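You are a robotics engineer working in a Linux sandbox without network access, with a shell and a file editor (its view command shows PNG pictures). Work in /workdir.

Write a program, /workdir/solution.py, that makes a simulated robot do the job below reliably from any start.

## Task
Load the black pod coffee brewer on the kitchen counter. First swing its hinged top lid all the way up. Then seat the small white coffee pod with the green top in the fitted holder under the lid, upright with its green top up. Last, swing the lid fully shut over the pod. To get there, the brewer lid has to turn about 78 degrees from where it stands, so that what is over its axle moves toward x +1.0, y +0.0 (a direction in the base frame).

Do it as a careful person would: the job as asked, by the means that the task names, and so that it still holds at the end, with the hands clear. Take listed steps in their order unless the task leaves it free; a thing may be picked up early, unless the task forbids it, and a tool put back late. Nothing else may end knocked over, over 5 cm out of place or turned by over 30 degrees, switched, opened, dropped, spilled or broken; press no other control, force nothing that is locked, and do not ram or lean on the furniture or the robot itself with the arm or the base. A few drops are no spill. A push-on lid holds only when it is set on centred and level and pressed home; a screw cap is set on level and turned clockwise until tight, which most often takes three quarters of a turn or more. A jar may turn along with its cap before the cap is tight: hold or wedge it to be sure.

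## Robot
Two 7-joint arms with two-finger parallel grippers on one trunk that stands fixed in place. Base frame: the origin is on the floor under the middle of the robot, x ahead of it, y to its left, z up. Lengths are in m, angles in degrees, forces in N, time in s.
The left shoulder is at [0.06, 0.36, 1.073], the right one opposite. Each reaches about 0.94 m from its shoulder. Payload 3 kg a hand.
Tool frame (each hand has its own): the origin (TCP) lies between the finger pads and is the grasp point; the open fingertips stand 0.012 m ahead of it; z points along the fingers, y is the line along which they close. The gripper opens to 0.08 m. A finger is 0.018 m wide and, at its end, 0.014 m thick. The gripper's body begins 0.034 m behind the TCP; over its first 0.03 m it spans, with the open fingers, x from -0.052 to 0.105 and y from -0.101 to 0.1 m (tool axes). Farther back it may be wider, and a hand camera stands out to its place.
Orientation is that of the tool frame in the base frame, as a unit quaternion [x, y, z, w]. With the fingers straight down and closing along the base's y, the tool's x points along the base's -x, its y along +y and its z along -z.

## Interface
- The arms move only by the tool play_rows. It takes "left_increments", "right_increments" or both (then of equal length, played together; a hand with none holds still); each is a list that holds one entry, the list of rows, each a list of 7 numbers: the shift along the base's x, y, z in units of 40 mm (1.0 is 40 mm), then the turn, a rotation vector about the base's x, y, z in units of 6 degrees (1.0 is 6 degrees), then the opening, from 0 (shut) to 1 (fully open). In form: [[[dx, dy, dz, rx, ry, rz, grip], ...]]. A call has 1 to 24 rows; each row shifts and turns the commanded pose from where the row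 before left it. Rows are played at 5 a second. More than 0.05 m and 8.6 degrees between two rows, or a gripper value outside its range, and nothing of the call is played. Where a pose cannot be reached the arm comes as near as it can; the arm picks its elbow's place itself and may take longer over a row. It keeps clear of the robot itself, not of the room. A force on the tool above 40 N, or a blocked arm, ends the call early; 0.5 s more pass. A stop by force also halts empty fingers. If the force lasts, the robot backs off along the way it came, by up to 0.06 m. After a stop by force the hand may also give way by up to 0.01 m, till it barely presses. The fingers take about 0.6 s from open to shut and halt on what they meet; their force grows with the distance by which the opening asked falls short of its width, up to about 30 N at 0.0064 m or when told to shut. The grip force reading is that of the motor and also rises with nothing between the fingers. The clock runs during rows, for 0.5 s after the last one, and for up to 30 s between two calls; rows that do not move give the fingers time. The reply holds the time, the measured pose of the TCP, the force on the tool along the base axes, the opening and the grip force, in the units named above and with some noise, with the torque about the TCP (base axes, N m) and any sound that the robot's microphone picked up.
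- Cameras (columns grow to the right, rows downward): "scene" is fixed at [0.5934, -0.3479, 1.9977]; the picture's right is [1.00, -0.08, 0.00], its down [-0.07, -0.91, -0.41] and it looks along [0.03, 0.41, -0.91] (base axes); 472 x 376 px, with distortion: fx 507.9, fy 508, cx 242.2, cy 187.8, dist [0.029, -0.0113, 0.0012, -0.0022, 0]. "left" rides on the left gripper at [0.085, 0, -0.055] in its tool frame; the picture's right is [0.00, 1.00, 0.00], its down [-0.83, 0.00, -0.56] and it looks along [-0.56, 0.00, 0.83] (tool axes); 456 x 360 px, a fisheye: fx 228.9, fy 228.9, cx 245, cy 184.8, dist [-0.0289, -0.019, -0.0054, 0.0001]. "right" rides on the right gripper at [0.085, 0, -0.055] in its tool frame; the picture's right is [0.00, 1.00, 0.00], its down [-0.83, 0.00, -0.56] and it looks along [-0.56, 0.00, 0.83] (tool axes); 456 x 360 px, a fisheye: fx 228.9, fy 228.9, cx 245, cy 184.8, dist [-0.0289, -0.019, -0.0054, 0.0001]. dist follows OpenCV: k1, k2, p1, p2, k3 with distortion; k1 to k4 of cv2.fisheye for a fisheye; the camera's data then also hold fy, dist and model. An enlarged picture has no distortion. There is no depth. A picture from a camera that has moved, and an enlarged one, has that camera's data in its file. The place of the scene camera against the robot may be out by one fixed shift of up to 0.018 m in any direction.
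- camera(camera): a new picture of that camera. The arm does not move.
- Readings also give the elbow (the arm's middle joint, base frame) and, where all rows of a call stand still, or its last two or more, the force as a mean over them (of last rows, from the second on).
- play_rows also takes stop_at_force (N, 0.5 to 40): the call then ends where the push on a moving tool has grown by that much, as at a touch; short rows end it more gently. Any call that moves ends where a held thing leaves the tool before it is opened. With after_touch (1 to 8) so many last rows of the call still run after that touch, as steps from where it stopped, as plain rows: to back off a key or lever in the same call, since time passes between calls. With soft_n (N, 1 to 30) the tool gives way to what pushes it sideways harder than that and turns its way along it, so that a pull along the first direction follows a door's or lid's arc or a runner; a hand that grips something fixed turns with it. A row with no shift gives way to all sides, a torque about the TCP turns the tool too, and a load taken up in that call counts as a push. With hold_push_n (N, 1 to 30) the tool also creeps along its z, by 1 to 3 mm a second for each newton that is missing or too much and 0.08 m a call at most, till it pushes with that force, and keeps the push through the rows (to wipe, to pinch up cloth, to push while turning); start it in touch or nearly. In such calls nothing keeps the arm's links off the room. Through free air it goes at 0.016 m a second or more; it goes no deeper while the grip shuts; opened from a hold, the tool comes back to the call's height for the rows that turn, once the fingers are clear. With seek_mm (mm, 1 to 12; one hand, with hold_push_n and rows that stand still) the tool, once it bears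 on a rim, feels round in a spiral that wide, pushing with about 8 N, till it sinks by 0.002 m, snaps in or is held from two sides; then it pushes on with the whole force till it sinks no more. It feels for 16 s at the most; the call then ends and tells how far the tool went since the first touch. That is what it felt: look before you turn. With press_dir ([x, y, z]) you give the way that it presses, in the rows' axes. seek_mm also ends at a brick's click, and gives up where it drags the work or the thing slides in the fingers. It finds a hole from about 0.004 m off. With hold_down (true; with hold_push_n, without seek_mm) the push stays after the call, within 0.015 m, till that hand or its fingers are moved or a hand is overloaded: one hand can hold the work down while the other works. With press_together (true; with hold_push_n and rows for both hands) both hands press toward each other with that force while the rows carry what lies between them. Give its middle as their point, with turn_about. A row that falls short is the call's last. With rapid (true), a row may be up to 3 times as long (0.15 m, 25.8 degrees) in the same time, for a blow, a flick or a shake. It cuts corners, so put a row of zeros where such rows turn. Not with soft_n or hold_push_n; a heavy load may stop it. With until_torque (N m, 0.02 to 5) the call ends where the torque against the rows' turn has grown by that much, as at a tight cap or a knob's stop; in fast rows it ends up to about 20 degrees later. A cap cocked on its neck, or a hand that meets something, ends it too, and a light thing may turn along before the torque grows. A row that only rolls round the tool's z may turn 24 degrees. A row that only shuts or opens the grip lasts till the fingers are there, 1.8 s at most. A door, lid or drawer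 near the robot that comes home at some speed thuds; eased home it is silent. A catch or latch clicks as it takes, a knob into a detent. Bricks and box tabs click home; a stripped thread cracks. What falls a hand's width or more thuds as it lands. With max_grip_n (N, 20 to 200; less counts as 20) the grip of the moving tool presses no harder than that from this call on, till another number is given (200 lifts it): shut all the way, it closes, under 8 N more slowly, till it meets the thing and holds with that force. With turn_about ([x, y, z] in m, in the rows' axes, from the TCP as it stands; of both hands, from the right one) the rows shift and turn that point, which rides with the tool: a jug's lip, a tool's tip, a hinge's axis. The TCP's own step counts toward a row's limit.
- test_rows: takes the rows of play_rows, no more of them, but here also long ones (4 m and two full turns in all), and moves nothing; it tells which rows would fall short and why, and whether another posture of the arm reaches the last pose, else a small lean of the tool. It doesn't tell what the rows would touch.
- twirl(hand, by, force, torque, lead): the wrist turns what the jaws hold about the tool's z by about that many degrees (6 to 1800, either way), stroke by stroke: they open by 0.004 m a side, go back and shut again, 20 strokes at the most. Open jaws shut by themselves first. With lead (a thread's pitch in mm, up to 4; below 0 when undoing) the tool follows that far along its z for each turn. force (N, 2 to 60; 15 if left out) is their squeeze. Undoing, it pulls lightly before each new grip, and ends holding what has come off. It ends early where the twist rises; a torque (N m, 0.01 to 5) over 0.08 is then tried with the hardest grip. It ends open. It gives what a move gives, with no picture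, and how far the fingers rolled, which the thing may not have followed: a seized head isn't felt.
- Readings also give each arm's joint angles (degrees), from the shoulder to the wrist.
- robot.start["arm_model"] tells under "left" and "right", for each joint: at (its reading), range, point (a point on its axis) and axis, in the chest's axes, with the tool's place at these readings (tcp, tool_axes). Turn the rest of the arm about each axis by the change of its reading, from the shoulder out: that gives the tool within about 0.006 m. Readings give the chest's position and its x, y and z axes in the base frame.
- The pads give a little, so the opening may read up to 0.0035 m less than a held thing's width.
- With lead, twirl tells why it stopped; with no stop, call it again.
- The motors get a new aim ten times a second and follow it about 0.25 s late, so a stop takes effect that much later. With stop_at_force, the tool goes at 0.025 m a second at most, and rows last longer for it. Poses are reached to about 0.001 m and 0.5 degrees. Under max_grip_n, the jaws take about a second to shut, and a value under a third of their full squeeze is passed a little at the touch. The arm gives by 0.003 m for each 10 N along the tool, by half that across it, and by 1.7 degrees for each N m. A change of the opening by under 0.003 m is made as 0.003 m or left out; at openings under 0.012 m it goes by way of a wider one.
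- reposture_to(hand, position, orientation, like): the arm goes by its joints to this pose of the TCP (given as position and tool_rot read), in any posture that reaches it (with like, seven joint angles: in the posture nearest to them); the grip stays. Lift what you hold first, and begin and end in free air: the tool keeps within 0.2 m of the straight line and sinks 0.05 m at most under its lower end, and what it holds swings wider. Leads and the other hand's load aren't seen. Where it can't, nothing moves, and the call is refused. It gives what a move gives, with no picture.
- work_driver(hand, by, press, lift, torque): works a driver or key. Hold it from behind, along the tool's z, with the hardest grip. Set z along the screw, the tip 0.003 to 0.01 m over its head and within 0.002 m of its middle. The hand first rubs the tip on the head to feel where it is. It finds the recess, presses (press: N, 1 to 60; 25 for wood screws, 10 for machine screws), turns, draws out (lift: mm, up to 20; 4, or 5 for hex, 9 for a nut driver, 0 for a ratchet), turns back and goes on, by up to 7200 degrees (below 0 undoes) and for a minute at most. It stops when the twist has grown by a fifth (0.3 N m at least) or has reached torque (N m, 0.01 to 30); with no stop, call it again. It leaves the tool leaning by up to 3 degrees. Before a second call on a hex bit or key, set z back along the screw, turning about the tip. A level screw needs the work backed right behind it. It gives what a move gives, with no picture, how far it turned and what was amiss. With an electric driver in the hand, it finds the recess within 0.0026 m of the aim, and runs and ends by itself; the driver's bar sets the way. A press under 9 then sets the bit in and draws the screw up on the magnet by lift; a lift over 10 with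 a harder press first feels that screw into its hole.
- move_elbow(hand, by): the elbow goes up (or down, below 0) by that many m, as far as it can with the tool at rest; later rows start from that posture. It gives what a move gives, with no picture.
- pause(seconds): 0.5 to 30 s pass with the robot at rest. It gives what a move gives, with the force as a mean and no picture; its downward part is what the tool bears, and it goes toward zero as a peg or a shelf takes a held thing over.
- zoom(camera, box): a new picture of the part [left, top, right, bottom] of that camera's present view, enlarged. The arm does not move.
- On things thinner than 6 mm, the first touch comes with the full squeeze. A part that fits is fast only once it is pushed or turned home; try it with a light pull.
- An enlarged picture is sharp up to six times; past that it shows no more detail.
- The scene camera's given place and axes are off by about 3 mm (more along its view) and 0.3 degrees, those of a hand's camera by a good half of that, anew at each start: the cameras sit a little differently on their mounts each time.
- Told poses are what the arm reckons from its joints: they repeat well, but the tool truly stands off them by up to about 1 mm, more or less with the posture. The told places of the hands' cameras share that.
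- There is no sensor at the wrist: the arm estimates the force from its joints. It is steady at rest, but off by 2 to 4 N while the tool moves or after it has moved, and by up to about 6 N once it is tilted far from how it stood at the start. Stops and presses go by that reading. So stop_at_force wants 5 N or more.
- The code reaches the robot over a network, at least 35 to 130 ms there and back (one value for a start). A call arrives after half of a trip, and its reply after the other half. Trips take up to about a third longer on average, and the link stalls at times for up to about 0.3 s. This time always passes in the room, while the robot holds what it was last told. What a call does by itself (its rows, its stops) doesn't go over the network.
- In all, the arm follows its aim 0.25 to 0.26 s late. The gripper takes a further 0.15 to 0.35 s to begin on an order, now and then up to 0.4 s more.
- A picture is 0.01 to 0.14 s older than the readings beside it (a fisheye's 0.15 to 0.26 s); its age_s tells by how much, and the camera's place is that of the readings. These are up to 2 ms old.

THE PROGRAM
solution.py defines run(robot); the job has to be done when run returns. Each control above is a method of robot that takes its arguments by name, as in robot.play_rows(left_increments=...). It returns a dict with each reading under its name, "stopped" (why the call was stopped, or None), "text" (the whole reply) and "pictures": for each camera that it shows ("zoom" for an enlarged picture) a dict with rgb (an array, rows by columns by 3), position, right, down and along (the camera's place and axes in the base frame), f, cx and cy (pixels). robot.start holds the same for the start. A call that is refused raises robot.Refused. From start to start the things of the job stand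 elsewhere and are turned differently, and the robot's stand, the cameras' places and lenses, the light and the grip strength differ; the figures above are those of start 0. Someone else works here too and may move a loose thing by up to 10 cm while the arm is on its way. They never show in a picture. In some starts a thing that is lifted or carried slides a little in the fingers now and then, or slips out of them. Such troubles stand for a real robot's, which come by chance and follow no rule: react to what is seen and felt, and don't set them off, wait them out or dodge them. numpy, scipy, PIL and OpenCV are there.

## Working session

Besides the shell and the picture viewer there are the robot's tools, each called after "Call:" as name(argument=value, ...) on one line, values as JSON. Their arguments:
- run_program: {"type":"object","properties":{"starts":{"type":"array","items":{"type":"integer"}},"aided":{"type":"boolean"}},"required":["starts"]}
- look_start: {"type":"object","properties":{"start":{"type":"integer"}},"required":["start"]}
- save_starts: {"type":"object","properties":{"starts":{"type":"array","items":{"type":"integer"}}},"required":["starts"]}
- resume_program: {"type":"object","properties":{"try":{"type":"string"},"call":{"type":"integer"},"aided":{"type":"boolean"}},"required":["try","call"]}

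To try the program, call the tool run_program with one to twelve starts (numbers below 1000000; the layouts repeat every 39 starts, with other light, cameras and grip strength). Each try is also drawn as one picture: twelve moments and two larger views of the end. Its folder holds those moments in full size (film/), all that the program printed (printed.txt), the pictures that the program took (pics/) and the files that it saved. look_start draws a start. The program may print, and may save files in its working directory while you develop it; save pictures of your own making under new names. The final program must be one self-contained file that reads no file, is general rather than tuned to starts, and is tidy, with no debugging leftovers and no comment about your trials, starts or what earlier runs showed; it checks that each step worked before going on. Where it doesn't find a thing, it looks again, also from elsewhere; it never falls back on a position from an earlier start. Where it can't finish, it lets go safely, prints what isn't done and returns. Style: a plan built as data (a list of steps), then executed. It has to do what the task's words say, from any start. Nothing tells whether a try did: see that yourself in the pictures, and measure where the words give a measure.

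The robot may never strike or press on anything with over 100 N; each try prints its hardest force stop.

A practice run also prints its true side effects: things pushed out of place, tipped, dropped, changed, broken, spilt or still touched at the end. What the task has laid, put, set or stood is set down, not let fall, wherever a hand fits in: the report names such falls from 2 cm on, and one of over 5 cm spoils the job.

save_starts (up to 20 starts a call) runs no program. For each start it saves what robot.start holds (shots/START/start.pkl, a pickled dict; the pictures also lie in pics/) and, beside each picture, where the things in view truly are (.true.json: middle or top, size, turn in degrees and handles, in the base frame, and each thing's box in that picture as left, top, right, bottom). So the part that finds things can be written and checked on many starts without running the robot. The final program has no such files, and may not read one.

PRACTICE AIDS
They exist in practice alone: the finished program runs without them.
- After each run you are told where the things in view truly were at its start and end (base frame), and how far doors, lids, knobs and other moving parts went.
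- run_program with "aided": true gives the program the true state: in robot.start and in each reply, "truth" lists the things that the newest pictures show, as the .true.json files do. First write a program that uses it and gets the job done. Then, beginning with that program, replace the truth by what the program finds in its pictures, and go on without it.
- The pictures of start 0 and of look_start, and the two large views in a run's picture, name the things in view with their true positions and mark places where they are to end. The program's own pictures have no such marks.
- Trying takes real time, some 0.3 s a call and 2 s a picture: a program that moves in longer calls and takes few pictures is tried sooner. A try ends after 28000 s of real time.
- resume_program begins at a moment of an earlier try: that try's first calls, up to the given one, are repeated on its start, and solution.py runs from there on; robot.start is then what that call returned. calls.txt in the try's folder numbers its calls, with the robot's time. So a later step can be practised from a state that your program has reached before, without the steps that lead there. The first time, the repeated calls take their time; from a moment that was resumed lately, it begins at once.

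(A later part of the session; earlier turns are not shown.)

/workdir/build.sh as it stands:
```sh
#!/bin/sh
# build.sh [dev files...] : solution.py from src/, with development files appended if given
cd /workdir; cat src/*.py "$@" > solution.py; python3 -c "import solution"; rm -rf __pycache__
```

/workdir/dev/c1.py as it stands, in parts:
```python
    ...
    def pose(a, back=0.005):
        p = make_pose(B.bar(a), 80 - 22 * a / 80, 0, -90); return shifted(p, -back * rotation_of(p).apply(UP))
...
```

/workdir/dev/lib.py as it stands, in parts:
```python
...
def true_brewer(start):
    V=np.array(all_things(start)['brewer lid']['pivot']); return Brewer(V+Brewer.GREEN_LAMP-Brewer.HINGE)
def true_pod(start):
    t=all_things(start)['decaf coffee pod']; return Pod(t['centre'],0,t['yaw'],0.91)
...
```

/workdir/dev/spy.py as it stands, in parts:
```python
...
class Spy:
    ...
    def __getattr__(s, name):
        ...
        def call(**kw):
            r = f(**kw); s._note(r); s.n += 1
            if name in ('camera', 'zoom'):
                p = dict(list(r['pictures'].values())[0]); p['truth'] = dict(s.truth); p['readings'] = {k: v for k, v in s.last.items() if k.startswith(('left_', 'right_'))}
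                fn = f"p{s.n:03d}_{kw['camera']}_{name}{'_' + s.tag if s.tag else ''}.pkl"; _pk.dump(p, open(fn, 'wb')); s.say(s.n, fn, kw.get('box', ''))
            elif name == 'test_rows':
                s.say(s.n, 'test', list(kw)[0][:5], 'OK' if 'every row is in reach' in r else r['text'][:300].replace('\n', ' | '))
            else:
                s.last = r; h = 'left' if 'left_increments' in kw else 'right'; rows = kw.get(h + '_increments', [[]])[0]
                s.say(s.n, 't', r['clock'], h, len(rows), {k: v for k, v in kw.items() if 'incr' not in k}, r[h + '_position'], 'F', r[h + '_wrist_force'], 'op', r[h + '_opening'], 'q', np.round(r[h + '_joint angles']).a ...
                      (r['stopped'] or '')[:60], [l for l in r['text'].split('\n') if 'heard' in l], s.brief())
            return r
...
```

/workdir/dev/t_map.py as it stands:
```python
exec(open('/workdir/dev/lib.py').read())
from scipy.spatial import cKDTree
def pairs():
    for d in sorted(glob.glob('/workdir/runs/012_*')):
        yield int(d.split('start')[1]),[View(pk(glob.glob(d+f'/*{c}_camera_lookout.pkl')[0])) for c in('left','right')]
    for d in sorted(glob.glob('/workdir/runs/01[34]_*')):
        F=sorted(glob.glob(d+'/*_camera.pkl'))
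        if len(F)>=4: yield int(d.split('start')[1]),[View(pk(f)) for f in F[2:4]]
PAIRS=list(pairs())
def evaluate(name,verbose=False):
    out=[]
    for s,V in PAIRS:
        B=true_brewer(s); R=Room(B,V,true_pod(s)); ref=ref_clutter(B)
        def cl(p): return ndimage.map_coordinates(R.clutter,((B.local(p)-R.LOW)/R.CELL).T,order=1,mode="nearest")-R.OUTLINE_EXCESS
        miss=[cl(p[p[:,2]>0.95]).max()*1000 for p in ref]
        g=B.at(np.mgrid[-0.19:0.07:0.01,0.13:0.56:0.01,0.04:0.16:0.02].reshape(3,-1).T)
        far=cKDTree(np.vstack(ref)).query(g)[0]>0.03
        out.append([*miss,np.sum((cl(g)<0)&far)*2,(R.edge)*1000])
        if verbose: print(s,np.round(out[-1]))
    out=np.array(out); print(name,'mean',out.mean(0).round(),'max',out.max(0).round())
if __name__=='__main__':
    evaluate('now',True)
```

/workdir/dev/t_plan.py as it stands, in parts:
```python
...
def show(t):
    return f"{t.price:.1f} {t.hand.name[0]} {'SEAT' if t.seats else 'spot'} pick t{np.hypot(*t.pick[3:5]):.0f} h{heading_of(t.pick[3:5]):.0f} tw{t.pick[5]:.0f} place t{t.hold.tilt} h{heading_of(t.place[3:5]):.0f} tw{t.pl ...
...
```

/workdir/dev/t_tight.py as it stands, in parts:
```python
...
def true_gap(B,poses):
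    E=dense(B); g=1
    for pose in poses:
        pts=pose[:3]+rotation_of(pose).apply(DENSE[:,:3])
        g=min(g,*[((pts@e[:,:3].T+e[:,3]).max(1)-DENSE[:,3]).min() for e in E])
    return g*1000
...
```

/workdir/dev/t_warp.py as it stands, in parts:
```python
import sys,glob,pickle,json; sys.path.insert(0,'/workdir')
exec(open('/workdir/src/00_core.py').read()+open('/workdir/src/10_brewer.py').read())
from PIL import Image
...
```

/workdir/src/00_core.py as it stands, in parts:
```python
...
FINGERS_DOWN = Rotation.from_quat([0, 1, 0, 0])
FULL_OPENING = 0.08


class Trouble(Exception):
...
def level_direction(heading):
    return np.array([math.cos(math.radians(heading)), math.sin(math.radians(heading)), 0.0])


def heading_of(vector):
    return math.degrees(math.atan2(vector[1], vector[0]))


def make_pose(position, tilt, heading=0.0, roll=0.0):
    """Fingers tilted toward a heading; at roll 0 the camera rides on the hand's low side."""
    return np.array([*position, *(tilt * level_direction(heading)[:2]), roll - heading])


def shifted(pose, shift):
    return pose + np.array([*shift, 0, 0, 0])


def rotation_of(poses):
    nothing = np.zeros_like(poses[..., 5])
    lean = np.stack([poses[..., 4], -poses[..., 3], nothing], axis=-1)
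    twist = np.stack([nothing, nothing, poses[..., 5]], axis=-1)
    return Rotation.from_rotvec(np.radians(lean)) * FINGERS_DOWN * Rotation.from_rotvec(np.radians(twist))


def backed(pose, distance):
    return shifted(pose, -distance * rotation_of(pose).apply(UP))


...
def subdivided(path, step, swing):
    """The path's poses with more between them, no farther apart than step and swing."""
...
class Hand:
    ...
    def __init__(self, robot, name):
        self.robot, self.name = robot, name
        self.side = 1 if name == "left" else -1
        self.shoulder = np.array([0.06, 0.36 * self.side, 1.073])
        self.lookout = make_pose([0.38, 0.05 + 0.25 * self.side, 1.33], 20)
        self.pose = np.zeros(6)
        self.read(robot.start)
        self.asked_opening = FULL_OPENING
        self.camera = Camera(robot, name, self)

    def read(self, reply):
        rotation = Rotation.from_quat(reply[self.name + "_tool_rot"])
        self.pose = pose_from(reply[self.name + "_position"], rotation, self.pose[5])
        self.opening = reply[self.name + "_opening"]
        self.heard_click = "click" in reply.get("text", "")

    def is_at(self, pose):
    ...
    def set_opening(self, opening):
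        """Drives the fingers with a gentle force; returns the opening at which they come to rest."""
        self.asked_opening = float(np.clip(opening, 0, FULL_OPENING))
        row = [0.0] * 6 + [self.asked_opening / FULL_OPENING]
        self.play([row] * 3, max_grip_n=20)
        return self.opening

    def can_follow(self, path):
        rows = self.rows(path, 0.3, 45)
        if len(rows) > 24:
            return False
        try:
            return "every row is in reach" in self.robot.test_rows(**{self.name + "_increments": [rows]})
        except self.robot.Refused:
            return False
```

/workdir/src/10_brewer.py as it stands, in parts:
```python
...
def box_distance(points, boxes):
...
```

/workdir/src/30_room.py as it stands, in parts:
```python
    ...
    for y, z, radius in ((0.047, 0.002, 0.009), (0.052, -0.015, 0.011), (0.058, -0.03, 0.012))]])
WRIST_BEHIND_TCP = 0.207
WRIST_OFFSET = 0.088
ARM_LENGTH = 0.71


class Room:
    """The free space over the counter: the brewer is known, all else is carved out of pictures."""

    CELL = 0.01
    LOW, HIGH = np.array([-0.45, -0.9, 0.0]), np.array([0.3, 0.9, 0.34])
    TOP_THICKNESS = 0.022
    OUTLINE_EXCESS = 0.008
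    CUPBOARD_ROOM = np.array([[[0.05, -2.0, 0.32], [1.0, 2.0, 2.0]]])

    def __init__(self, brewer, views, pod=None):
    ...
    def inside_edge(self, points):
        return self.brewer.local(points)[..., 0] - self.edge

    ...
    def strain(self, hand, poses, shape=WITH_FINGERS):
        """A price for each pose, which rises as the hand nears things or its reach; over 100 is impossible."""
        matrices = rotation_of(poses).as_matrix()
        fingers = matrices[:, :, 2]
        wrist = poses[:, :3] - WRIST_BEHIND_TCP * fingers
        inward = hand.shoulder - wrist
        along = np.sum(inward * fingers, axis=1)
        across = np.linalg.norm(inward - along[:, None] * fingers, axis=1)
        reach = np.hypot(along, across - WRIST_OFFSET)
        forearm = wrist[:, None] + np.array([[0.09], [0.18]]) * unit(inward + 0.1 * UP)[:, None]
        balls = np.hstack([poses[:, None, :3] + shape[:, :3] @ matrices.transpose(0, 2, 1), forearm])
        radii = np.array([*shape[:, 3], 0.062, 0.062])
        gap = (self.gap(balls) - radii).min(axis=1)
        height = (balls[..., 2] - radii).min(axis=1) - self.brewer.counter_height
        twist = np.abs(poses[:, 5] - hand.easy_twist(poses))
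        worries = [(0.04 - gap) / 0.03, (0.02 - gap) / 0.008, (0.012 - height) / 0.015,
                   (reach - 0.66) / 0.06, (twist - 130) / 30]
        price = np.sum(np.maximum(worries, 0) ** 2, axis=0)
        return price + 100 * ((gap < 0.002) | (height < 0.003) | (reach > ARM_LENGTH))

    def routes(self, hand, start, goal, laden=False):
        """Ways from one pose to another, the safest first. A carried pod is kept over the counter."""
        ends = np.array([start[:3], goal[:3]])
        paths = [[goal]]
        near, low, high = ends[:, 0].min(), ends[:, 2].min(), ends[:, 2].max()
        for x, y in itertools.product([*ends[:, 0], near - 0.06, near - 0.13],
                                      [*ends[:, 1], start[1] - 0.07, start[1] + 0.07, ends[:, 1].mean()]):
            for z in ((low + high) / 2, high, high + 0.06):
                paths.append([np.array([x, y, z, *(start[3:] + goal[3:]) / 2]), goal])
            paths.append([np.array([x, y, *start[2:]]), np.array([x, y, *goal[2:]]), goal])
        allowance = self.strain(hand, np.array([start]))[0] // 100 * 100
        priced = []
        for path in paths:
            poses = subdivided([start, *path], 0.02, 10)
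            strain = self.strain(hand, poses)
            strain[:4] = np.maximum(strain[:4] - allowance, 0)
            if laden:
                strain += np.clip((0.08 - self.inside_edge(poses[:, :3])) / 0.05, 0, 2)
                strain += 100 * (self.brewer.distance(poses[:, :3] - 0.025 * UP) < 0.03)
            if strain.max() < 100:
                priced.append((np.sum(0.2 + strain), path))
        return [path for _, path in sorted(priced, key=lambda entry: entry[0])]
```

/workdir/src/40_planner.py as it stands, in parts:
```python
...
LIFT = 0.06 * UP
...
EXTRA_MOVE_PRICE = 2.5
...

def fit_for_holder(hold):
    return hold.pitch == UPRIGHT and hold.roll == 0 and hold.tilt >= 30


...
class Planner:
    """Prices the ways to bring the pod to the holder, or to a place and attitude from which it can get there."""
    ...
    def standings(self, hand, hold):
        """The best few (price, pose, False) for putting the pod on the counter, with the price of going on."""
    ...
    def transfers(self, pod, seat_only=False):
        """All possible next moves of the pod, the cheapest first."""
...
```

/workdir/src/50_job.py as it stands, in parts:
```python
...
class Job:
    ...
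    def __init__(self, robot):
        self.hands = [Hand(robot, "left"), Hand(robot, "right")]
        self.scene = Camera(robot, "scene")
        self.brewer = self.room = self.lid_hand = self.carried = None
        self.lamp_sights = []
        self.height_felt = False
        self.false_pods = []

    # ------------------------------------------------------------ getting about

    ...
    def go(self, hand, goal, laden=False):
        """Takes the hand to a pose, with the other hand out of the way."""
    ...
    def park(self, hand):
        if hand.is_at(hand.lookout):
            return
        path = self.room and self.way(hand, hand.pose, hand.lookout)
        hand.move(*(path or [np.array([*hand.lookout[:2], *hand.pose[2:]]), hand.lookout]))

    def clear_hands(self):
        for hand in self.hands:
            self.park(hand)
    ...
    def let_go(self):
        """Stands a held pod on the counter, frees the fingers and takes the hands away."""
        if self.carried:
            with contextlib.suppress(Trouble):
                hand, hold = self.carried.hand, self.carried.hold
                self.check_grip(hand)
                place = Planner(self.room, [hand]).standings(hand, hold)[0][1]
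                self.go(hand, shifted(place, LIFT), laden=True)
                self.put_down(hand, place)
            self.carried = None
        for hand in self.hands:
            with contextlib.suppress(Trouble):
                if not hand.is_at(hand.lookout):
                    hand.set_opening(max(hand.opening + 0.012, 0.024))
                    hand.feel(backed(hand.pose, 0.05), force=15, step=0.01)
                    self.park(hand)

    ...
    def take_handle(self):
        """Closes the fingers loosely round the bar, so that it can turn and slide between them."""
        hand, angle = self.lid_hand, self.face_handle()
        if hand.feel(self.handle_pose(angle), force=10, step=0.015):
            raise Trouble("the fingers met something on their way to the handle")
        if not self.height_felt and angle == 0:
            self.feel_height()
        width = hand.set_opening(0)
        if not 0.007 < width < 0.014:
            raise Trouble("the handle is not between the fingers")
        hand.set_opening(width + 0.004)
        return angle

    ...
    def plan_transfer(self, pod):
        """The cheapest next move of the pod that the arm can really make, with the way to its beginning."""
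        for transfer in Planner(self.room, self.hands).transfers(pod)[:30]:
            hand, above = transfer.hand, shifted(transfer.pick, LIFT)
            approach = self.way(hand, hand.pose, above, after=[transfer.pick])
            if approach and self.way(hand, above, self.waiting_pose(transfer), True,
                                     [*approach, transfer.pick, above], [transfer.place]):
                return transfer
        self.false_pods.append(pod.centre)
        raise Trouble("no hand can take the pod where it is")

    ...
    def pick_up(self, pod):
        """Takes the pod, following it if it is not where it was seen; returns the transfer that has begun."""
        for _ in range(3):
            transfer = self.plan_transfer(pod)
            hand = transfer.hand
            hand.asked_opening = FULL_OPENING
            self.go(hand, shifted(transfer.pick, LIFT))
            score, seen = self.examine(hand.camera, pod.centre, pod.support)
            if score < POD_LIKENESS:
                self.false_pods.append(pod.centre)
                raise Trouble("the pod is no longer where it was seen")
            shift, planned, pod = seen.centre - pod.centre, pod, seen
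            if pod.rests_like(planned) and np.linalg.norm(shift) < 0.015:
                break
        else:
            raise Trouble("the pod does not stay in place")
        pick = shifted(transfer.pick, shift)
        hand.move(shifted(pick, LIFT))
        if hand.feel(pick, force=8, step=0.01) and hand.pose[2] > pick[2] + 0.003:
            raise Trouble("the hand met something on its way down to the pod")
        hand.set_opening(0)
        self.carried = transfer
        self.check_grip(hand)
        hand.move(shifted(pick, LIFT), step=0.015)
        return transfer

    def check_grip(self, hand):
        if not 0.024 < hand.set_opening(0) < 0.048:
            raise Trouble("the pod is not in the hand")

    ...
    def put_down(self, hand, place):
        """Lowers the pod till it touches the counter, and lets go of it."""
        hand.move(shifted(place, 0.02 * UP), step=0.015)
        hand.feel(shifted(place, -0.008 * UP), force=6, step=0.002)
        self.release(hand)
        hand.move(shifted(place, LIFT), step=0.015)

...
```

```bash
cd /workdir && cp -r src /tmp/src_v2 && python3 - <<'E'
import re
def sub(f,a,b):
    s=open(f).read(); assert s.count(a)==1,(f,a,s.count(a)); open(f,'w').write(s.replace(a,b))
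c='src/00_core.py'
sub(c,'''FULL_OPENING = 0.08
''','''FULL_OPENING = 0.08
LOOKOUTS = {1: np.array([0.38, 0.3, 1.33]), -1: np.array([0.38, -0.2, 1.33])}
''')
sub(c,'''        self.lookout = make_pose([0.38, 0.05 + 0.25 * self.side, 1.33], 20)
        self.pose = np.zeros(6)
        self.read(robot.start)
''','''        self.lookout = make_pose(LOOKOUTS[self.side], 20)
        self.pose = np.zeros(6)
        self.read(robot.start)
        self.easy_joints = self.joints
''')
sub(c,'''        self.opening = reply[self.name + "_opening"]
''','''        self.opening = reply[self.name + "_opening"]
        self.joints = list(reply[self.name + "_joint angles"])
''')
sub(c,'''    def can_follow(self, path):
''','''    def unwind_arm(self):
        """Brings a shoulder that has wound itself up back to an easy posture; the hand must be in free air."""
        if abs(self.joints[0] - self.easy_joints[0]) > 45:
            with contextlib.suppress(self.robot.Refused):
                self.read(self.robot.reposture_to(hand=self.name, position=self.pose[:3].tolist(), like=self.easy_joints,
                                                  orientation=rotation_of(self.pose).as_quat().tolist()))

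    def can_follow(self, path):
''')
r='src/30_room.py'
sub(r,'''WRIST_BEHIND_TCP = 0.207
''','''PARKED_HAND = np.array([[[-0.4, -0.13, -0.05], [0.06, 0.13, 0.6]]])
WRIST_BEHIND_TCP = 0.207
''')
sub(r,'''ARM_LENGTH = 0.71
''','''ARM_LENGTH = 0.71
TWIST_LIMIT = 143
''')
sub(r,'''        gap = (self.gap(balls) - radii).min(axis=1)
''','''        from_other_hand = box_distance(balls - LOOKOUTS[-hand.side], PARKED_HAND)
        gap = (np.minimum(self.gap(balls), from_other_hand) - radii).min(axis=1)
''')
sub(r,'''(twist - 130) / 30]''','''(twist - 110) / 20]''')
sub(r,'''(reach > ARM_LENGTH))''','''(reach > ARM_LENGTH) | (twist > TWIST_LIMIT))''')
sub(r,'''the safest first. A carried pod is kept over the counter."""''','''the safest first. A carried pod is kept low and back from the edge."""''')
sub(r,'''            paths.append([np.array([x, y, *start[2:]]), np.array([x, y, *goal[2:]]), goal])
''','''            for attitude in (start[3:], goal[3:]):
                paths.append([np.array([x, y, start[2], *attitude]), np.array([x, y, *goal[2:]]), goal])
''')
sub(r,'''                strain += np.clip((0.08 - self.inside_edge(poses[:, :3])) / 0.05, 0, 2)
''','''                fall = poses[:, 2] - self.brewer.counter_height
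                strain += np.maximum(1 + (fall - self.inside_edge(poses[:, :3])) / 0.1, 0)
''')
j='src/50_job.py'
sub(j,'''self.lid_hand = self.carried = None''','''self.lid_hand = self.transfer = None''')
sub(j,'''        self.false_pods = []
''','''        self.false_pods = []
        self.failed_transfers = []
''')
sub(j,'''hand.lookout]))

    def clear_hands''','''hand.lookout]))
        hand.unwind_arm()

    def clear_hands''')
sub(j,'''        if self.carried:
            with contextlib.suppress(Trouble):
                hand, hold = self.carried.hand, self.carried.hold
                self.check_grip(hand)
                place = Planner(self.room, [hand]).standings(hand, hold)[0][1]
                self.go(hand, shifted(place, LIFT), laden=True)
                self.put_down(hand, place)
            self.carried = None
''','''        transfer, self.transfer = self.transfer, None
        if transfer:
            self.failed_transfers.append(transfer)
        if transfer and transfer.hand.asked_opening == 0:
            with contextlib.suppress(Trouble):
                hand = transfer.hand
                self.check_grip(hand)
                place = Planner(self.room, [hand]).standings(hand, transfer.hold)[0][1]
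                self.go(hand, shifted(place, LIFT), laden=True)
                self.put_down(hand, place)
''')
sub(j,'''        for transfer in Planner(self.room, self.hands).transfers(pod)[:30]:
''','''        def price(transfer):
            return transfer.price + EXTRA_MOVE_PRICE * sum(alike(transfer, failed) for failed in self.failed_transfers)

        for transfer in sorted(Planner(self.room, self.hands).transfers(pod), key=price)[:30]:
''')
sub(j,'''            transfer = self.plan_transfer(pod)
''','''            transfer = self.transfer = self.plan_transfer(pod)
''')
sub(j,'''        hand.set_opening(0)
        self.carried = transfer
        self.check_grip(hand)
''','''        hand.set_opening(0)
        self.check_grip(hand)
''')
sub(j,'''        self.carried = None
''','''        self.transfer = None
''')
p='src/40_planner.py'
sub(p,'''def fit_for_holder(hold):''','''def alike(transfer, other):
    return transfer.hand is other.hand and np.all(np.abs(transfer.pick - other.pick) < [0.02, 0.02, 0.02, 20, 20, 30])


def fit_for_holder(hold):''')
s=open('dev/spy.py').read()
s=s.replace("h = 'left' if 'left_increments' in kw else 'right';","h = kw.get('hand') or ('left' if 'left_increments' in kw else 'right');").replace("if 'incr' not in k}","if 'incr' not in k and k not in ('position', 'orientation', 'like')}")
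open('dev/spy.py','w').write(s)
E
grep -n carried src/*; cat dev/t_plan.py; cat dev/t_tight.py
```

```text
src/30_room.py:104:        """Ways from one pose to another, the safest first. A carried pod is kept low and back from the edge."""
exec(open('/workdir/dev/lib.py').read())
class FR: start=pk('/workdir/shots/0/start.pkl')
hands=[Hand(FR,'left'),Hand(FR,'right')]
def room_for(s,src=19):
    d=f'/workdir/runs/012_start{src}'; V=[View(pk(glob.glob(d+f'/*{c}_camera_lookout.pkl')[0])) for c in('left','right')]
    R=Room(true_brewer(src),V,true_pod(src)); R.brewer=true_brewer(s); R.brewer.lid=80; return R
def show(t):
    return f"{t.price:.1f} {t.hand.name[0]} {'SEAT' if t.seats else 'spot'} pick t{np.hypot(*t.pick[3:5]):.0f} h{heading_of(t.pick[3:5]):.0f} tw{t.pick[5]:.0f} place t{t.hold.tilt} h{heading_of(t.place[3:5]):.0f} tw{t.place[5]:.0f} pitch{t.hold.pitch}"
if __name__=='__main__':
  for s in range(39):
    R=room_for(s,18); P=true_pod(s); t=time.time(); T=Planner(R,hands).transfers(P); t1=time.time()-t
    l=R.brewer.local(P.centre)
    if not T: print(s,'NONE',l); continue
    b=T[0]; t=time.time(); r1=R.routes(b.hand,b.hand.lookout,shifted(b.pick,LIFT)); r2=R.routes(b.hand,shifted(b.pick,LIFT),over_holder(R.brewer,b.place) if b.seats else shifted(b.place,LIFT),True)
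    print(s,np.round(R.brewer.at([0,0,0])[:2],3),np.round(l[:2],2),show(b),len(T),len(r1),len(r2),f'{t1:.1f}s {time.time()-t:.1f}s')
exec(open('/workdir/dev/t_map.py').read().split("if __name__")[0]); exec(open('/workdir/dev/t_plan.py').read().split("if __name__")[0].split('\n',1)[1])
def dense(B):
    out=[]
    for p in ref_clutter(B):
        from scipy.spatial import ConvexHull
        out.append(ConvexHull(p).equations)
    return out
DENSE=np.vstack([WITH_FINGERS]+[np.array(box_corners([-w,w],np.linspace(-0.101,0.101,41),[z])) for w,z in((0.022,-0.034),(0.026,-0.05),(0.03,-0.065),(0.03,-0.08),(0.03,-0.095))])
def true_gap(B,poses):
    E=dense(B); g=1
    for pose in poses:
        pts=pose[:3]+rotation_of(pose).apply(DENSE[:,:3])
        g=min(g,*[((pts@e[:,:3].T+e[:,3]).max(1)-DENSE[:,3]).min() for e in E])
    return g*1000
if __name__=='__main__':
  evaluate('new')
  for s,V in PAIRS:
    B=true_brewer(s); B.lid=80; P=true_pod(s); R=Room(B,V,P); T=Planner(R,hands).transfers(P); l=B.local(P.centre)
    if not T: print(s,'NONE',l); continue
    b=T[0]; r1=R.routes(b.hand,b.hand.lookout,shifted(b.pick,LIFT)); r2=R.routes(b.hand,shifted(b.pick,LIFT),over_holder(R.brewer,b.place) if b.seats else shifted(b.place,LIFT),True)
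    print(s,np.round(l[:2],2),show(b),len(T),len(r1),len(r2),'gap %.0f'%true_gap(B,[b.pick,shifted(b.pick,LIFT)]), 'way %.0f %.0f'%(true_gap(B,subdivided([b.hand.lookout,*r1[0]],0.01,5)),true_gap(B,subdivided([shifted(b.pick,LIFT),*r2[0]],0.01,5))) if r1 and r2 else '')
```

```bash
cd /workdir && time python3 dev/t_tight.py 2>&1 | tail -50
```

```text
new mean [   3.    3.   10.   16. -210.] max [   7.    8.   34.   46. -208.]
0 [-0.07  0.24] 1.8 r SEAT pick t40 h43 tw-43 place t40 h0 tw0 pitch0 701 44 31 gap 158 way 145 158
15 [-0.05  0.19] 2.4 r SEAT pick t40 h1 tw-1 place t40 h0 tw0 pitch0 371 54 31 gap 135 way 135 135
18 [-0.05  0.24] 5.7 r spot pick t60 h20 tw-200 place t60 h0 tw-180 pitch0 234 66 39 gap 138 way 138 138
19 [-0.09  0.42] 5.1 l spot pick t60 h-1 tw181 place t60 h-15 tw195 pitch0 268 97 97 gap 33 way 38 38
2 [-0.1   0.16] 2.3 r SEAT pick t40 h-13 tw13 place t40 h0 tw0 pitch0 242 74 36 gap 173 way 173 173
20 [-0.13  0.38] 2.3 r SEAT pick t40 h29 tw-29 place t40 h0 tw0 pitch0 548 63 27 gap 123 way 123 123
22 [0.02 0.38] 7.7 l spot pick t30 h48 tw132 place t30 h15 tw165 pitch0 56 6 71 gap 21 way -2 21
9 [-0.06  0.4 ] 6.2 l spot pick t20 h52 tw-52 place t20 h-45 tw45 pitch0 154 73 90 gap 36 way 36 36
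0 [-0.07  0.24] 1.8 r SEAT pick t40 h43 tw-43 place t40 h0 tw0 pitch0 701 44 31 gap 158 way 145 158
16 [-0.16  0.22] 2.6 r SEAT pick t40 h56 tw-56 place t40 h0 tw0 pitch0 897 67 49 gap 230 way 230 230
9 [-0.06  0.4 ] 6.0 l spot pick t20 h52 tw-52 place t20 h-45 tw45 pitch0 206 74 94 gap 36 way 36 36
10 [-0.07  0.12] 2.6 l SEAT pick t40 h-69 tw69 place t40 h0 tw0 pitch0 209 89 31 gap 153 way 139 145
13 [-0.06  0.15] 4.3 r SEAT pick t40 h-34 tw34 place t40 h0 tw0 pitch0 173 59 28 gap 138 way 138 138
17 [-0.03  0.16] 4.5 l spot pick t30 h-61 tw61 place t30 h-45 tw45 pitch0 127 78 96 gap 117 way 99 79
22 [0.02 0.38] 7.7 l spot pick t30 h48 tw132 place t30 h15 tw165 pitch0 56 6 71 gap 21 way -2 21
25 [-0.08  0.45] 5.2 l spot pick t35 h31 tw-31 place t35 h-45 tw45 pitch0 122 94 91 gap 37 way 37 37
26 [0.03 0.4 ] 9.0 l spot pick t50 h60 tw120 place t50 h-15 tw195 pitch0 40 55 71 gap 11 way 11 11
31 [-0.06  0.44] 6.2 l spot pick t35 h26 tw-26 place t35 h-45 tw45 pitch0 66 81 90 gap 28 way 29 29
35 [0.03 0.4 ] 9.9 l spot pick t50 h58 tw122 place t50 h-15 tw195 pitch0 28 12 34 gap 6 way 4 6
38 [-0.07  0.46] 6.2 l SEAT pick t40 h21 tw-21 place t40 h0 tw0 pitch0 30 97 54 gap 9 way 9 9
7 [0.03 0.26] 2.1 l SEAT pick t40 h-21 tw21 place t40 h0 tw0 pitch0 222 76 47 gap 46 way 46 46
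8 [-0.17  0.15] 2.1 r SEAT pick t40 h-2 tw2 place t40 h0 tw0 pitch0 797 99 64 gap 253 way 253 253
real	2m3.716s
user	2m2.547s
sys	0m1.142s
```

```bash
cd /workdir && cat dev/t_map.py | head -30; cat > dev/t_22.py <<'E'
exec(open('/workdir/dev/t_tight.py').read().split("if __name__=='__main__':\n  evaluate")[0])
for s,V in PAIRS:
    if s not in (22,35): continue
    B=true_brewer(s); B.lid=80; P=true_pod(s); R=Room(B,V,P); T=Planner(R,hands).transfers(P); b=T[0]
    print(s,show(b),b.pick)
    r1=R.routes(b.hand,b.hand.lookout,shifted(b.pick,LIFT))
    print(np.array(r1[0])); poses=subdivided([b.hand.lookout,*r1[0]],0.02,10)
    st=R.strain(b.hand,poses)
    for p,x in zip(poses,st): print(p.round(2),round(x,1),round(true_gap(B,[p])))
E
python3 dev/t_22.py
```

```text
exec(open('/workdir/dev/lib.py').read())
from scipy.spatial import cKDTree
def pairs():
    for d in sorted(glob.glob('/workdir/runs/012_*')):
        yield int(d.split('start')[1]),[View(pk(glob.glob(d+f'/*{c}_camera_lookout.pkl')[0])) for c in('left','right')]
    for d in sorted(glob.glob('/workdir/runs/01[34]_*')):
        F=sorted(glob.glob(d+'/*_camera.pkl'))
        if len(F)>=4: yield int(d.split('start')[1]),[View(pk(f)) for f in F[2:4]]
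PAIRS=list(pairs())
def evaluate(name,verbose=False):
    out=[]
    for s,V in PAIRS:
        B=true_brewer(s); R=Room(B,V,true_pod(s)); ref=ref_clutter(B)
        def cl(p): return ndimage.map_coordinates(R.clutter,((B.local(p)-R.LOW)/R.CELL).T,order=1,mode="nearest")-R.OUTLINE_EXCESS
        miss=[cl(p[p[:,2]>0.95]).max()*1000 for p in ref]
        g=B.at(np.mgrid[-0.19:0.07:0.01,0.13:0.56:0.01,0.04:0.16:0.02].reshape(3,-1).T)
        far=cKDTree(np.vstack(ref)).query(g)[0]>0.03
        out.append([*miss,np.sum((cl(g)<0)&far)*2,(R.edge)*1000])
        if verbose: print(s,np.round(out[-1]))
    out=np.array(out); print(name,'mean',out.mean(0).round(),'max',out.max(0).round())
if __name__=='__main__':
    evaluate('now',True)
22 7.7 l spot pick t30 h48 tw132 place t30 h15 tw165 pitch0 [  0.864   0.209   0.957  20.074  22.294 132.   ]
[[  0.38    0.209   1.33   20.      0.      0.   ]
 [  0.38    0.209   1.017  20.074  22.294 132.   ]
 [  0.864   0.209   1.017  20.074  22.294 132.   ]]
[ 0.38  0.3   1.33 20.    0.    0.  ] 0.0 308
[ 0.38  0.28  1.33 20.    0.    0.  ] 0.0 307
[ 0.38  0.26  1.33 20.    0.    0.  ] 0.0 314
[ 0.38  0.25  1.33 20.    0.    0.  ] 0.0 325
[ 0.38  0.23  1.33 20.    0.    0.  ] 0.0 336
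[ 0.38  0.21  1.33 20.    0.    0.  ] 0.0 346
[ 0.38  0.21  1.31 20.    1.39  8.25] 0.0 339
[ 0.38  0.21  1.29 20.01  2.79 16.5 ] 0.0 333
[ 0.38  0.21  1.27 20.01  4.18 24.75] 0.0 330
[ 0.38  0.21  1.25 20.02  5.57 33.  ] 0.0 328
[ 0.38  0.21  1.23 20.02  6.97 41.25] 0.0 328
[ 0.38  0.21  1.21 20.03  8.36 49.5 ] 0.0 326
[ 0.38  0.21  1.19 20.03  9.75 57.75] 0.0 327
[ 0.38  0.21  1.17 20.04 11.15 66.  ] 0.0 331
[ 0.38  0.21  1.15 20.04 12.54 74.25] 0.0 327
[ 0.38  0.21  1.13 20.05 13.93 82.5 ] 0.0 330
[ 0.38  0.21  1.11 20.05 15.33 90.75] 0.0 334
[ 0.38  0.21  1.1  20.06 16.72 99.  ] 0.0 339
[  0.38   0.21   1.08  20.06  18.11 107.25] 0.0 344
[  0.38   0.21   1.06  20.06  19.51 115.5 ] 0.0 340
[  0.38   0.21   1.04  20.07  20.9  123.75] 0.0 338
[  0.38   0.21   1.02  20.07  22.29 132.  ] 0.0 335
[  0.4    0.21   1.02  20.07  22.29 132.  ] 0.0 316
[  0.42   0.21   1.02  20.07  22.29 132.  ] 0.0 299
[  0.44   0.21   1.02  20.07  22.29 132.  ] 0.0 282
[  0.46   0.21   1.02  20.07  22.29 132.  ] 0.0 265
[  0.48   0.21   1.02  20.07  22.29 132.  ] 0.0 249
[  0.5    0.21   1.02  20.07  22.29 132.  ] 0.0 232
[  0.52   0.21   1.02  20.07  22.29 132.  ] 0.0 215
[  0.53   0.21   1.02  20.07  22.29 132.  ] 0.0 198
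[  0.55   0.21   1.02  20.07  22.29 132.  ] 0.0 182
[  0.57   0.21   1.02  20.07  22.29 132.  ] 0.0 165
[  0.59   0.21   1.02  20.07  22.29 132.  ] 0.0 150
[  0.61   0.21   1.02  20.07  22.29 132.  ] 0.0 138
[  0.63   0.21   1.02  20.07  22.29 132.  ] 0.0 125
[  0.65   0.21   1.02  20.07  22.29 132.  ] 0.0 112
[  0.67   0.21   1.02  20.07  22.29 132.  ] 0.0 99
[  0.69   0.21   1.02  20.07  22.29 132.  ] 0.0 87
[  0.71   0.21   1.02  20.07  22.29 132.  ] 0.0 71
[  0.73   0.21   1.02  20.07  22.29 132.  ] 0.0 55
[  0.75   0.21   1.02  20.07  22.29 132.  ] 0.0 40
[  0.77   0.21   1.02  20.07  22.29 132.  ] 0.2 24
[  0.79   0.21   1.02  20.07  22.29 132.  ] 0.8 17
[  0.81   0.21   1.02  20.07  22.29 132.  ] 6.0 1
[  0.83   0.21   1.02  20.07  22.29 132.  ] 6.1 4
[  0.84   0.21   1.02  20.07  22.29 132.  ] 2.8 15
[  0.86   0.21   1.02  20.07  22.29 132.  ] 0.6 21
22 7.7 l spot pick t30 h48 tw132 place t30 h15 tw165 pitch0 [  0.864   0.209   0.957  20.074  22.294 132.   ]
[[  0.38    0.209   1.33   20.      0.      0.   ]
 [  0.38    0.209   1.017  20.074  22.294 132.   ]
 [  0.864   0.209   1.017  20.074  22.294 132.   ]]
[ 0.38  0.3   1.33 20.    0.    0.  ] 0.0 308
[ 0.38  0.28  1.33 20.    0.    0.  ] 0.0 307
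[ 0.38  0.26  1.33 20.    0.    0.  ] 0.0 314
[ 0.38  0.25  1.33 20.    0.    0.  ] 0.0 325
[ 0.38  0.23  1.33 20.    0.    0.  ] 0.0 336
[ 0.38  0.21  1.33 20.    0.    0.  ] 0.0 346
[ 0.38  0.21  1.31 20.    1.39  8.25] 0.0 339
[ 0.38  0.21  1.29 20.01  2.79 16.5 ] 0.0 333
[ 0.38  0.21  1.27 20.01  4.18 24.75] 0.0 330
[ 0.38  0.21  1.25 20.02  5.57 33.  ] 0.0 328
[ 0.38  0.21  1.23 20.02  6.97 41.25] 0.0 328
[ 0.38  0.21  1.21 20.03  8.36 49.5 ] 0.0 326
[ 0.38  0.21  1.19 20.03  9.75 57.75] 0.0 327
[ 0.38  0.21  1.17 20.04 11.15 66.  ] 0.0 331
[ 0.38  0.21  1.15 20.04 12.54 74.25] 0.0 327
[ 0.38  0.21  1.13 20.05 13.93 82.5 ] 0.0 330
[ 0.38  0.21  1.11 20.05 15.33 90.75] 0.0 334
[ 0.38  0.21  1.1  20.06 16.72 99.  ] 0.0 339
[  0.38   0.21   1.08  20.06  18.11 107.25] 0.0 344
[  0.38   0.21   1.06  20.06  19.51 115.5 ] 0.0 340
[  0.38   0.21   1.04  20.07  20.9  123.75] 0.0 338
[  0.38   0.21   1.02  20.07  22.29 132.  ] 0.0 335
[  0.4    0.21   1.02  20.07  22.29 132.  ] 0.0 316
[  0.42   0.21   1.02  20.07  22.29 132.  ] 0.0 299
[  0.44   0.21   1.02  20.07  22.29 132.  ] 0.0 282
[  0.46   0.21   1.02  20.07  22.29 132.  ] 0.0 265
[  0.48   0.21   1.02  20.07  22.29 132.  ] 0.0 249
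[  0.5    0.21   1.02  20.07  22.29 132.  ] 0.0 232
[  0.52   0.21   1.02  20.07  22.29 132.  ] 0.0 215
[  0.53   0.21   1.02  20.07  22.29 132.  ] 0.0 198
[  0.55   0.21   1.02  20.07  22.29 132.  ] 0.0 182
[  0.57   0.21   1.02  20.07  22.29 132.  ] 0.0 165
[  0.59   0.21   1.02  20.07  22.29 132.  ] 0.0 150
[  0.61   0.21   1.02  20.07  22.29 132.  ] 0.0 138
[  0.63   0.21   1.02  20.07  22.29 132.  ] 0.0 125
[  0.65   0.21   1.02  20.07  22.29 132.  ] 0.0 112
[  0.67   0.21   1.02  20.07  22.29 132.  ] 0.0 99
[  0.69   0.21   1.02  20.07  22.29 132.  ] 0.0 87
[  0.71   0.21   1.02  20.07  22.29 132.  ] 0.0 71
[  0.73   0.21   1.02  20.07  22.29 132.  ] 0.0 55
[  0.75   0.21   1.02  20.07  22.29 132.  ] 0.0 40
[  0.77   0.21   1.02  20.07  22.29 132.  ] 0.2 24
[  0.79   0.21   1.02  20.07  22.29 132.  ] 0.8 17
[  0.81   0.21   1.02  20.07  22.29 132.  ] 6.0 1
[  0.83   0.21   1.02  20.07  22.29 132.  ] 6.1 4
[  0.84   0.21   1.02  20.07  22.29 132.  ] 2.8 15
[  0.86   0.21   1.02  20.07  22.29 132.  ] 0.6 21
35 9.9 l spot pick t50 h58 tw122 place t50 h-15 tw195 pitch0 [  0.875   0.232   0.957  26.496  42.402 122.   ]
[[  0.38    0.23    1.33   20.      0.      0.   ]
 [  0.38    0.23    1.017  26.496  42.402 122.   ]
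 [  0.875   0.232   1.017  26.496  42.402 122.   ]]
[ 0.38  0.3   1.33 20.    0.    0.  ] 0.0 308
[ 0.38  0.28  1.33 20.    0.    0.  ] 0.0 308
[ 0.38  0.26  1.33 20.    0.    0.  ] 0.0 313
[ 0.38  0.25  1.33 20.    0.    0.  ] 0.0 324
[ 0.38  0.23  1.33 20.    0.    0.  ] 0.0 334
[ 0.38  0.23  1.31 20.38  2.49  7.18] 0.0 328
[ 0.38  0.23  1.29 20.76  4.99 14.35] 0.0 325
[ 0.38  0.23  1.27 21.15  7.48 21.53] 0.0 322
[ 0.38  0.23  1.26 21.53  9.98 28.71] 0.0 321
[ 0.38  0.23  1.24 21.91 12.47 35.88] 0.0 322
[ 0.38  0.23  1.22 22.29 14.97 43.06] 0.0 324
[ 0.38  0.23  1.2  22.67 17.46 50.24] 0.0 327
[ 0.38  0.23  1.18 23.06 19.95 57.41] 0.0 326
[ 0.38  0.23  1.16 23.44 22.45 64.59] 0.0 330
[ 0.38  0.23  1.15 23.82 24.94 71.76] 0.0 334
[ 0.38  0.23  1.13 24.2  27.44 78.94] 0.0 332
[ 0.38  0.23  1.11 24.59 29.93 86.12] 0.0 335
[ 0.38  0.23  1.09 24.97 32.43 93.29] 0.0 339
[  0.38   0.23   1.07  25.35  34.92 100.47] 0.0 344
[  0.38   0.23   1.05  25.73  37.41 107.65] 0.0 349
[  0.38   0.23   1.04  26.11  39.91 114.82] 0.0 355
[  0.38   0.23   1.02  26.5   42.4  122.  ] 0.0 355
[  0.4    0.23   1.02  26.5   42.4  122.  ] 0.0 339
[  0.42   0.23   1.02  26.5   42.4  122.  ] 0.0 320
[  0.44   0.23   1.02  26.5   42.4  122.  ] 0.0 301
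[  0.46   0.23   1.02  26.5   42.4  122.  ] 0.0 284
[  0.48   0.23   1.02  26.5   42.4  122.  ] 0.0 266
[  0.5    0.23   1.02  26.5   42.4  122.  ] 0.0 249
[  0.52   0.23   1.02  26.5   42.4  122.  ] 0.0 232
[  0.54   0.23   1.02  26.5   42.4  122.  ] 0.0 215
[  0.56   0.23   1.02  26.5   42.4  122.  ] 0.0 198
[  0.58   0.23   1.02  26.5   42.4  122.  ] 0.0 180
[  0.6    0.23   1.02  26.5   42.4  122.  ] 0.0 163
[  0.62   0.23   1.02  26.5   42.4  122.  ] 0.0 147
[  0.64   0.23   1.02  26.5   42.4  122.  ] 0.0 134
[  0.66   0.23   1.02  26.5   42.4  122.  ] 0.0 121
[  0.68   0.23   1.02  26.5   42.4  122.  ] 0.0 108
[  0.7    0.23   1.02  26.5   42.4  122.  ] 0.0 98
[  0.72   0.23   1.02  26.5   42.4  122.  ] 0.0 82
[  0.74   0.23   1.02  26.5   42.4  122.  ] 0.0 66
[  0.76   0.23   1.02  26.5   42.4  122.  ] 0.0 50
[  0.78   0.23   1.02  26.5   42.4  122.  ] 0.0 34
[  0.8    0.23   1.02  26.5   42.4  122.  ] 0.4 18
[  0.82   0.23   1.02  26.5   42.4  122.  ] 0.8 16
[  0.84   0.23   1.02  26.5   42.4  122.  ] 6.3 12
[  0.86   0.23   1.02  26.5   42.4  122.  ] 6.2 9
[  0.88   0.23   1.02  26.5   42.4  122.  ] 3.4 6
```

```bash
cd /workdir && python3 - <<'E'
def sub(f,a,b):
    s=open(f).read(); assert s.count(a)==1,(f,a,s.count(a)); open(f,'w').write(s.replace(a,b))
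r='src/30_room.py'
s=open(r).read()
a=s.index('        ends = np.array([start[:3], goal[:3]])'); b=s.index('        allowance = ')
s=s[:a]+s[b:]
s=s.replace('        for path in paths:\n','        for path in candidate_paths(start, goal):\n')
s=s.replace('''class Room:
''','''def retreats(pose):
    """Ways out from a pose, each none or one pose: back along the fingers, or level away from where they point."""
    away = [level_direction(heading_of(pose[3:5]) + swing) for swing in (150, 180, 210)]
    return [[], [backed(pose, 0.14)], *([shifted(pose, 0.15 * direction)] for direction in away)]


def candidate_paths(start, goal):
    """Paths to choose from: straight, with a retreat at either end, or round a corner."""
    for way_out, way_in in itertools.product(retreats(start), retreats(goal)):
        yield [*way_out, *way_in, goal]
    xs, ys, zs = np.array([start[:3], goal[:3]]).T
    for x, y in itertools.product([*xs, min(xs) - 0.06, min(xs) - 0.13], [*ys, ys[0] - 0.07, ys[0] + 0.07, ys.mean()]):
        for z in (zs.mean(), max(zs), max(zs) + 0.06):
            yield [np.array([x, y, z, *(start[3:] + goal[3:]) / 2]), goal]
        for attitude in (start[3:], goal[3:]):
            yield [np.array([x, y, start[2], *attitude]), np.array([x, y, *goal[2:]]), goal]


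class Room:
''')
open(r,'w').write(s)
E
sed -i "s/  evaluate('new')/  pass/" dev/t_tight.py; time python3 dev/t_tight.py 2>&1 | tail -50
```

```text
0 [-0.07  0.24] 1.8 r SEAT pick t40 h43 tw-43 place t40 h0 tw0 pitch0 701 52 35 gap 158 way 158 158
15 [-0.05  0.19] 2.4 r SEAT pick t40 h1 tw-1 place t40 h0 tw0 pitch0 371 75 47 gap 135 way 135 135
18 [-0.05  0.24] 5.7 r spot pick t60 h20 tw-200 place t60 h0 tw-180 pitch0 234 90 59 gap 138 way 138 138
19 [-0.09  0.42] 5.1 l spot pick t60 h-1 tw181 place t60 h-15 tw195 pitch0 268 121 121 gap 33 way 38 38
2 [-0.1   0.16] 2.3 r SEAT pick t40 h-13 tw13 place t40 h0 tw0 pitch0 242 98 55 gap 173 way 173 173
20 [-0.13  0.38] 2.3 r SEAT pick t40 h29 tw-29 place t40 h0 tw0 pitch0 548 81 45 gap 123 way 123 123
22 [0.02 0.38] 7.7 l spot pick t30 h48 tw132 place t30 h15 tw165 pitch0 56 21 90 gap 21 way 21 21
9 [-0.06  0.4 ] 6.2 l spot pick t20 h52 tw-52 place t20 h-45 tw45 pitch0 154 97 114 gap 36 way 36 36
0 [-0.07  0.24] 1.8 r SEAT pick t40 h43 tw-43 place t40 h0 tw0 pitch0 701 52 35 gap 158 way 158 158
16 [-0.16  0.22] 2.6 r SEAT pick t40 h56 tw-56 place t40 h0 tw0 pitch0 897 86 62 gap 230 way 230 230
9 [-0.06  0.4 ] 6.0 l spot pick t20 h52 tw-52 place t20 h-45 tw45 pitch0 206 98 118 gap 36 way 36 36
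10 [-0.07  0.12] 2.6 l SEAT pick t40 h-69 tw69 place t40 h0 tw0 pitch0 209 113 36 gap 153 way 139 145
13 [-0.06  0.15] 4.3 r SEAT pick t40 h-34 tw34 place t40 h0 tw0 pitch0 173 76 41 gap 138 way 138 138
17 [-0.03  0.16] 4.5 l spot pick t30 h-61 tw61 place t30 h-45 tw45 pitch0 127 102 120 gap 117 way 99 79
22 [0.02 0.38] 7.7 l spot pick t30 h48 tw132 place t30 h15 tw165 pitch0 56 21 90 gap 21 way 21 21
25 [-0.08  0.45] 5.2 l spot pick t35 h31 tw-31 place t35 h-45 tw45 pitch0 122 118 115 gap 37 way 37 37
26 [0.03 0.4 ] 9.0 l spot pick t50 h60 tw120 place t50 h-15 tw195 pitch0 40 65 84 gap 11 way 11 11
31 [-0.06  0.44] 6.2 l spot pick t35 h26 tw-26 place t35 h-45 tw45 pitch0 66 105 114 gap 28 way 29 29
35 [0.03 0.4 ] 9.9 l spot pick t50 h58 tw122 place t50 h-15 tw195 pitch0 28 27 50 gap 6 way 6 6
38 [-0.07  0.46] 6.2 l SEAT pick t40 h21 tw-21 place t40 h0 tw0 pitch0 30 121 64 gap 9 way 9 9
7 [0.03 0.26] 2.1 l SEAT pick t40 h-21 tw21 place t40 h0 tw0 pitch0 222 100 56 gap 46 way 46 46
8 [-0.17  0.15] 2.1 r SEAT pick t40 h-2 tw2 place t40 h0 tw0 pitch0 797 123 84 gap 253 way 253 253
real	1m53.722s
user	1m53.385s
sys	0m0.470s
```

```bash
cd /workdir && ./build.sh dev/spy.py dev/main.py && cat dev/main.py | head -3; grep -c "" solution.py
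```

```text
_run = run
def run(robot):
    R = Spy(robot)
1251
```

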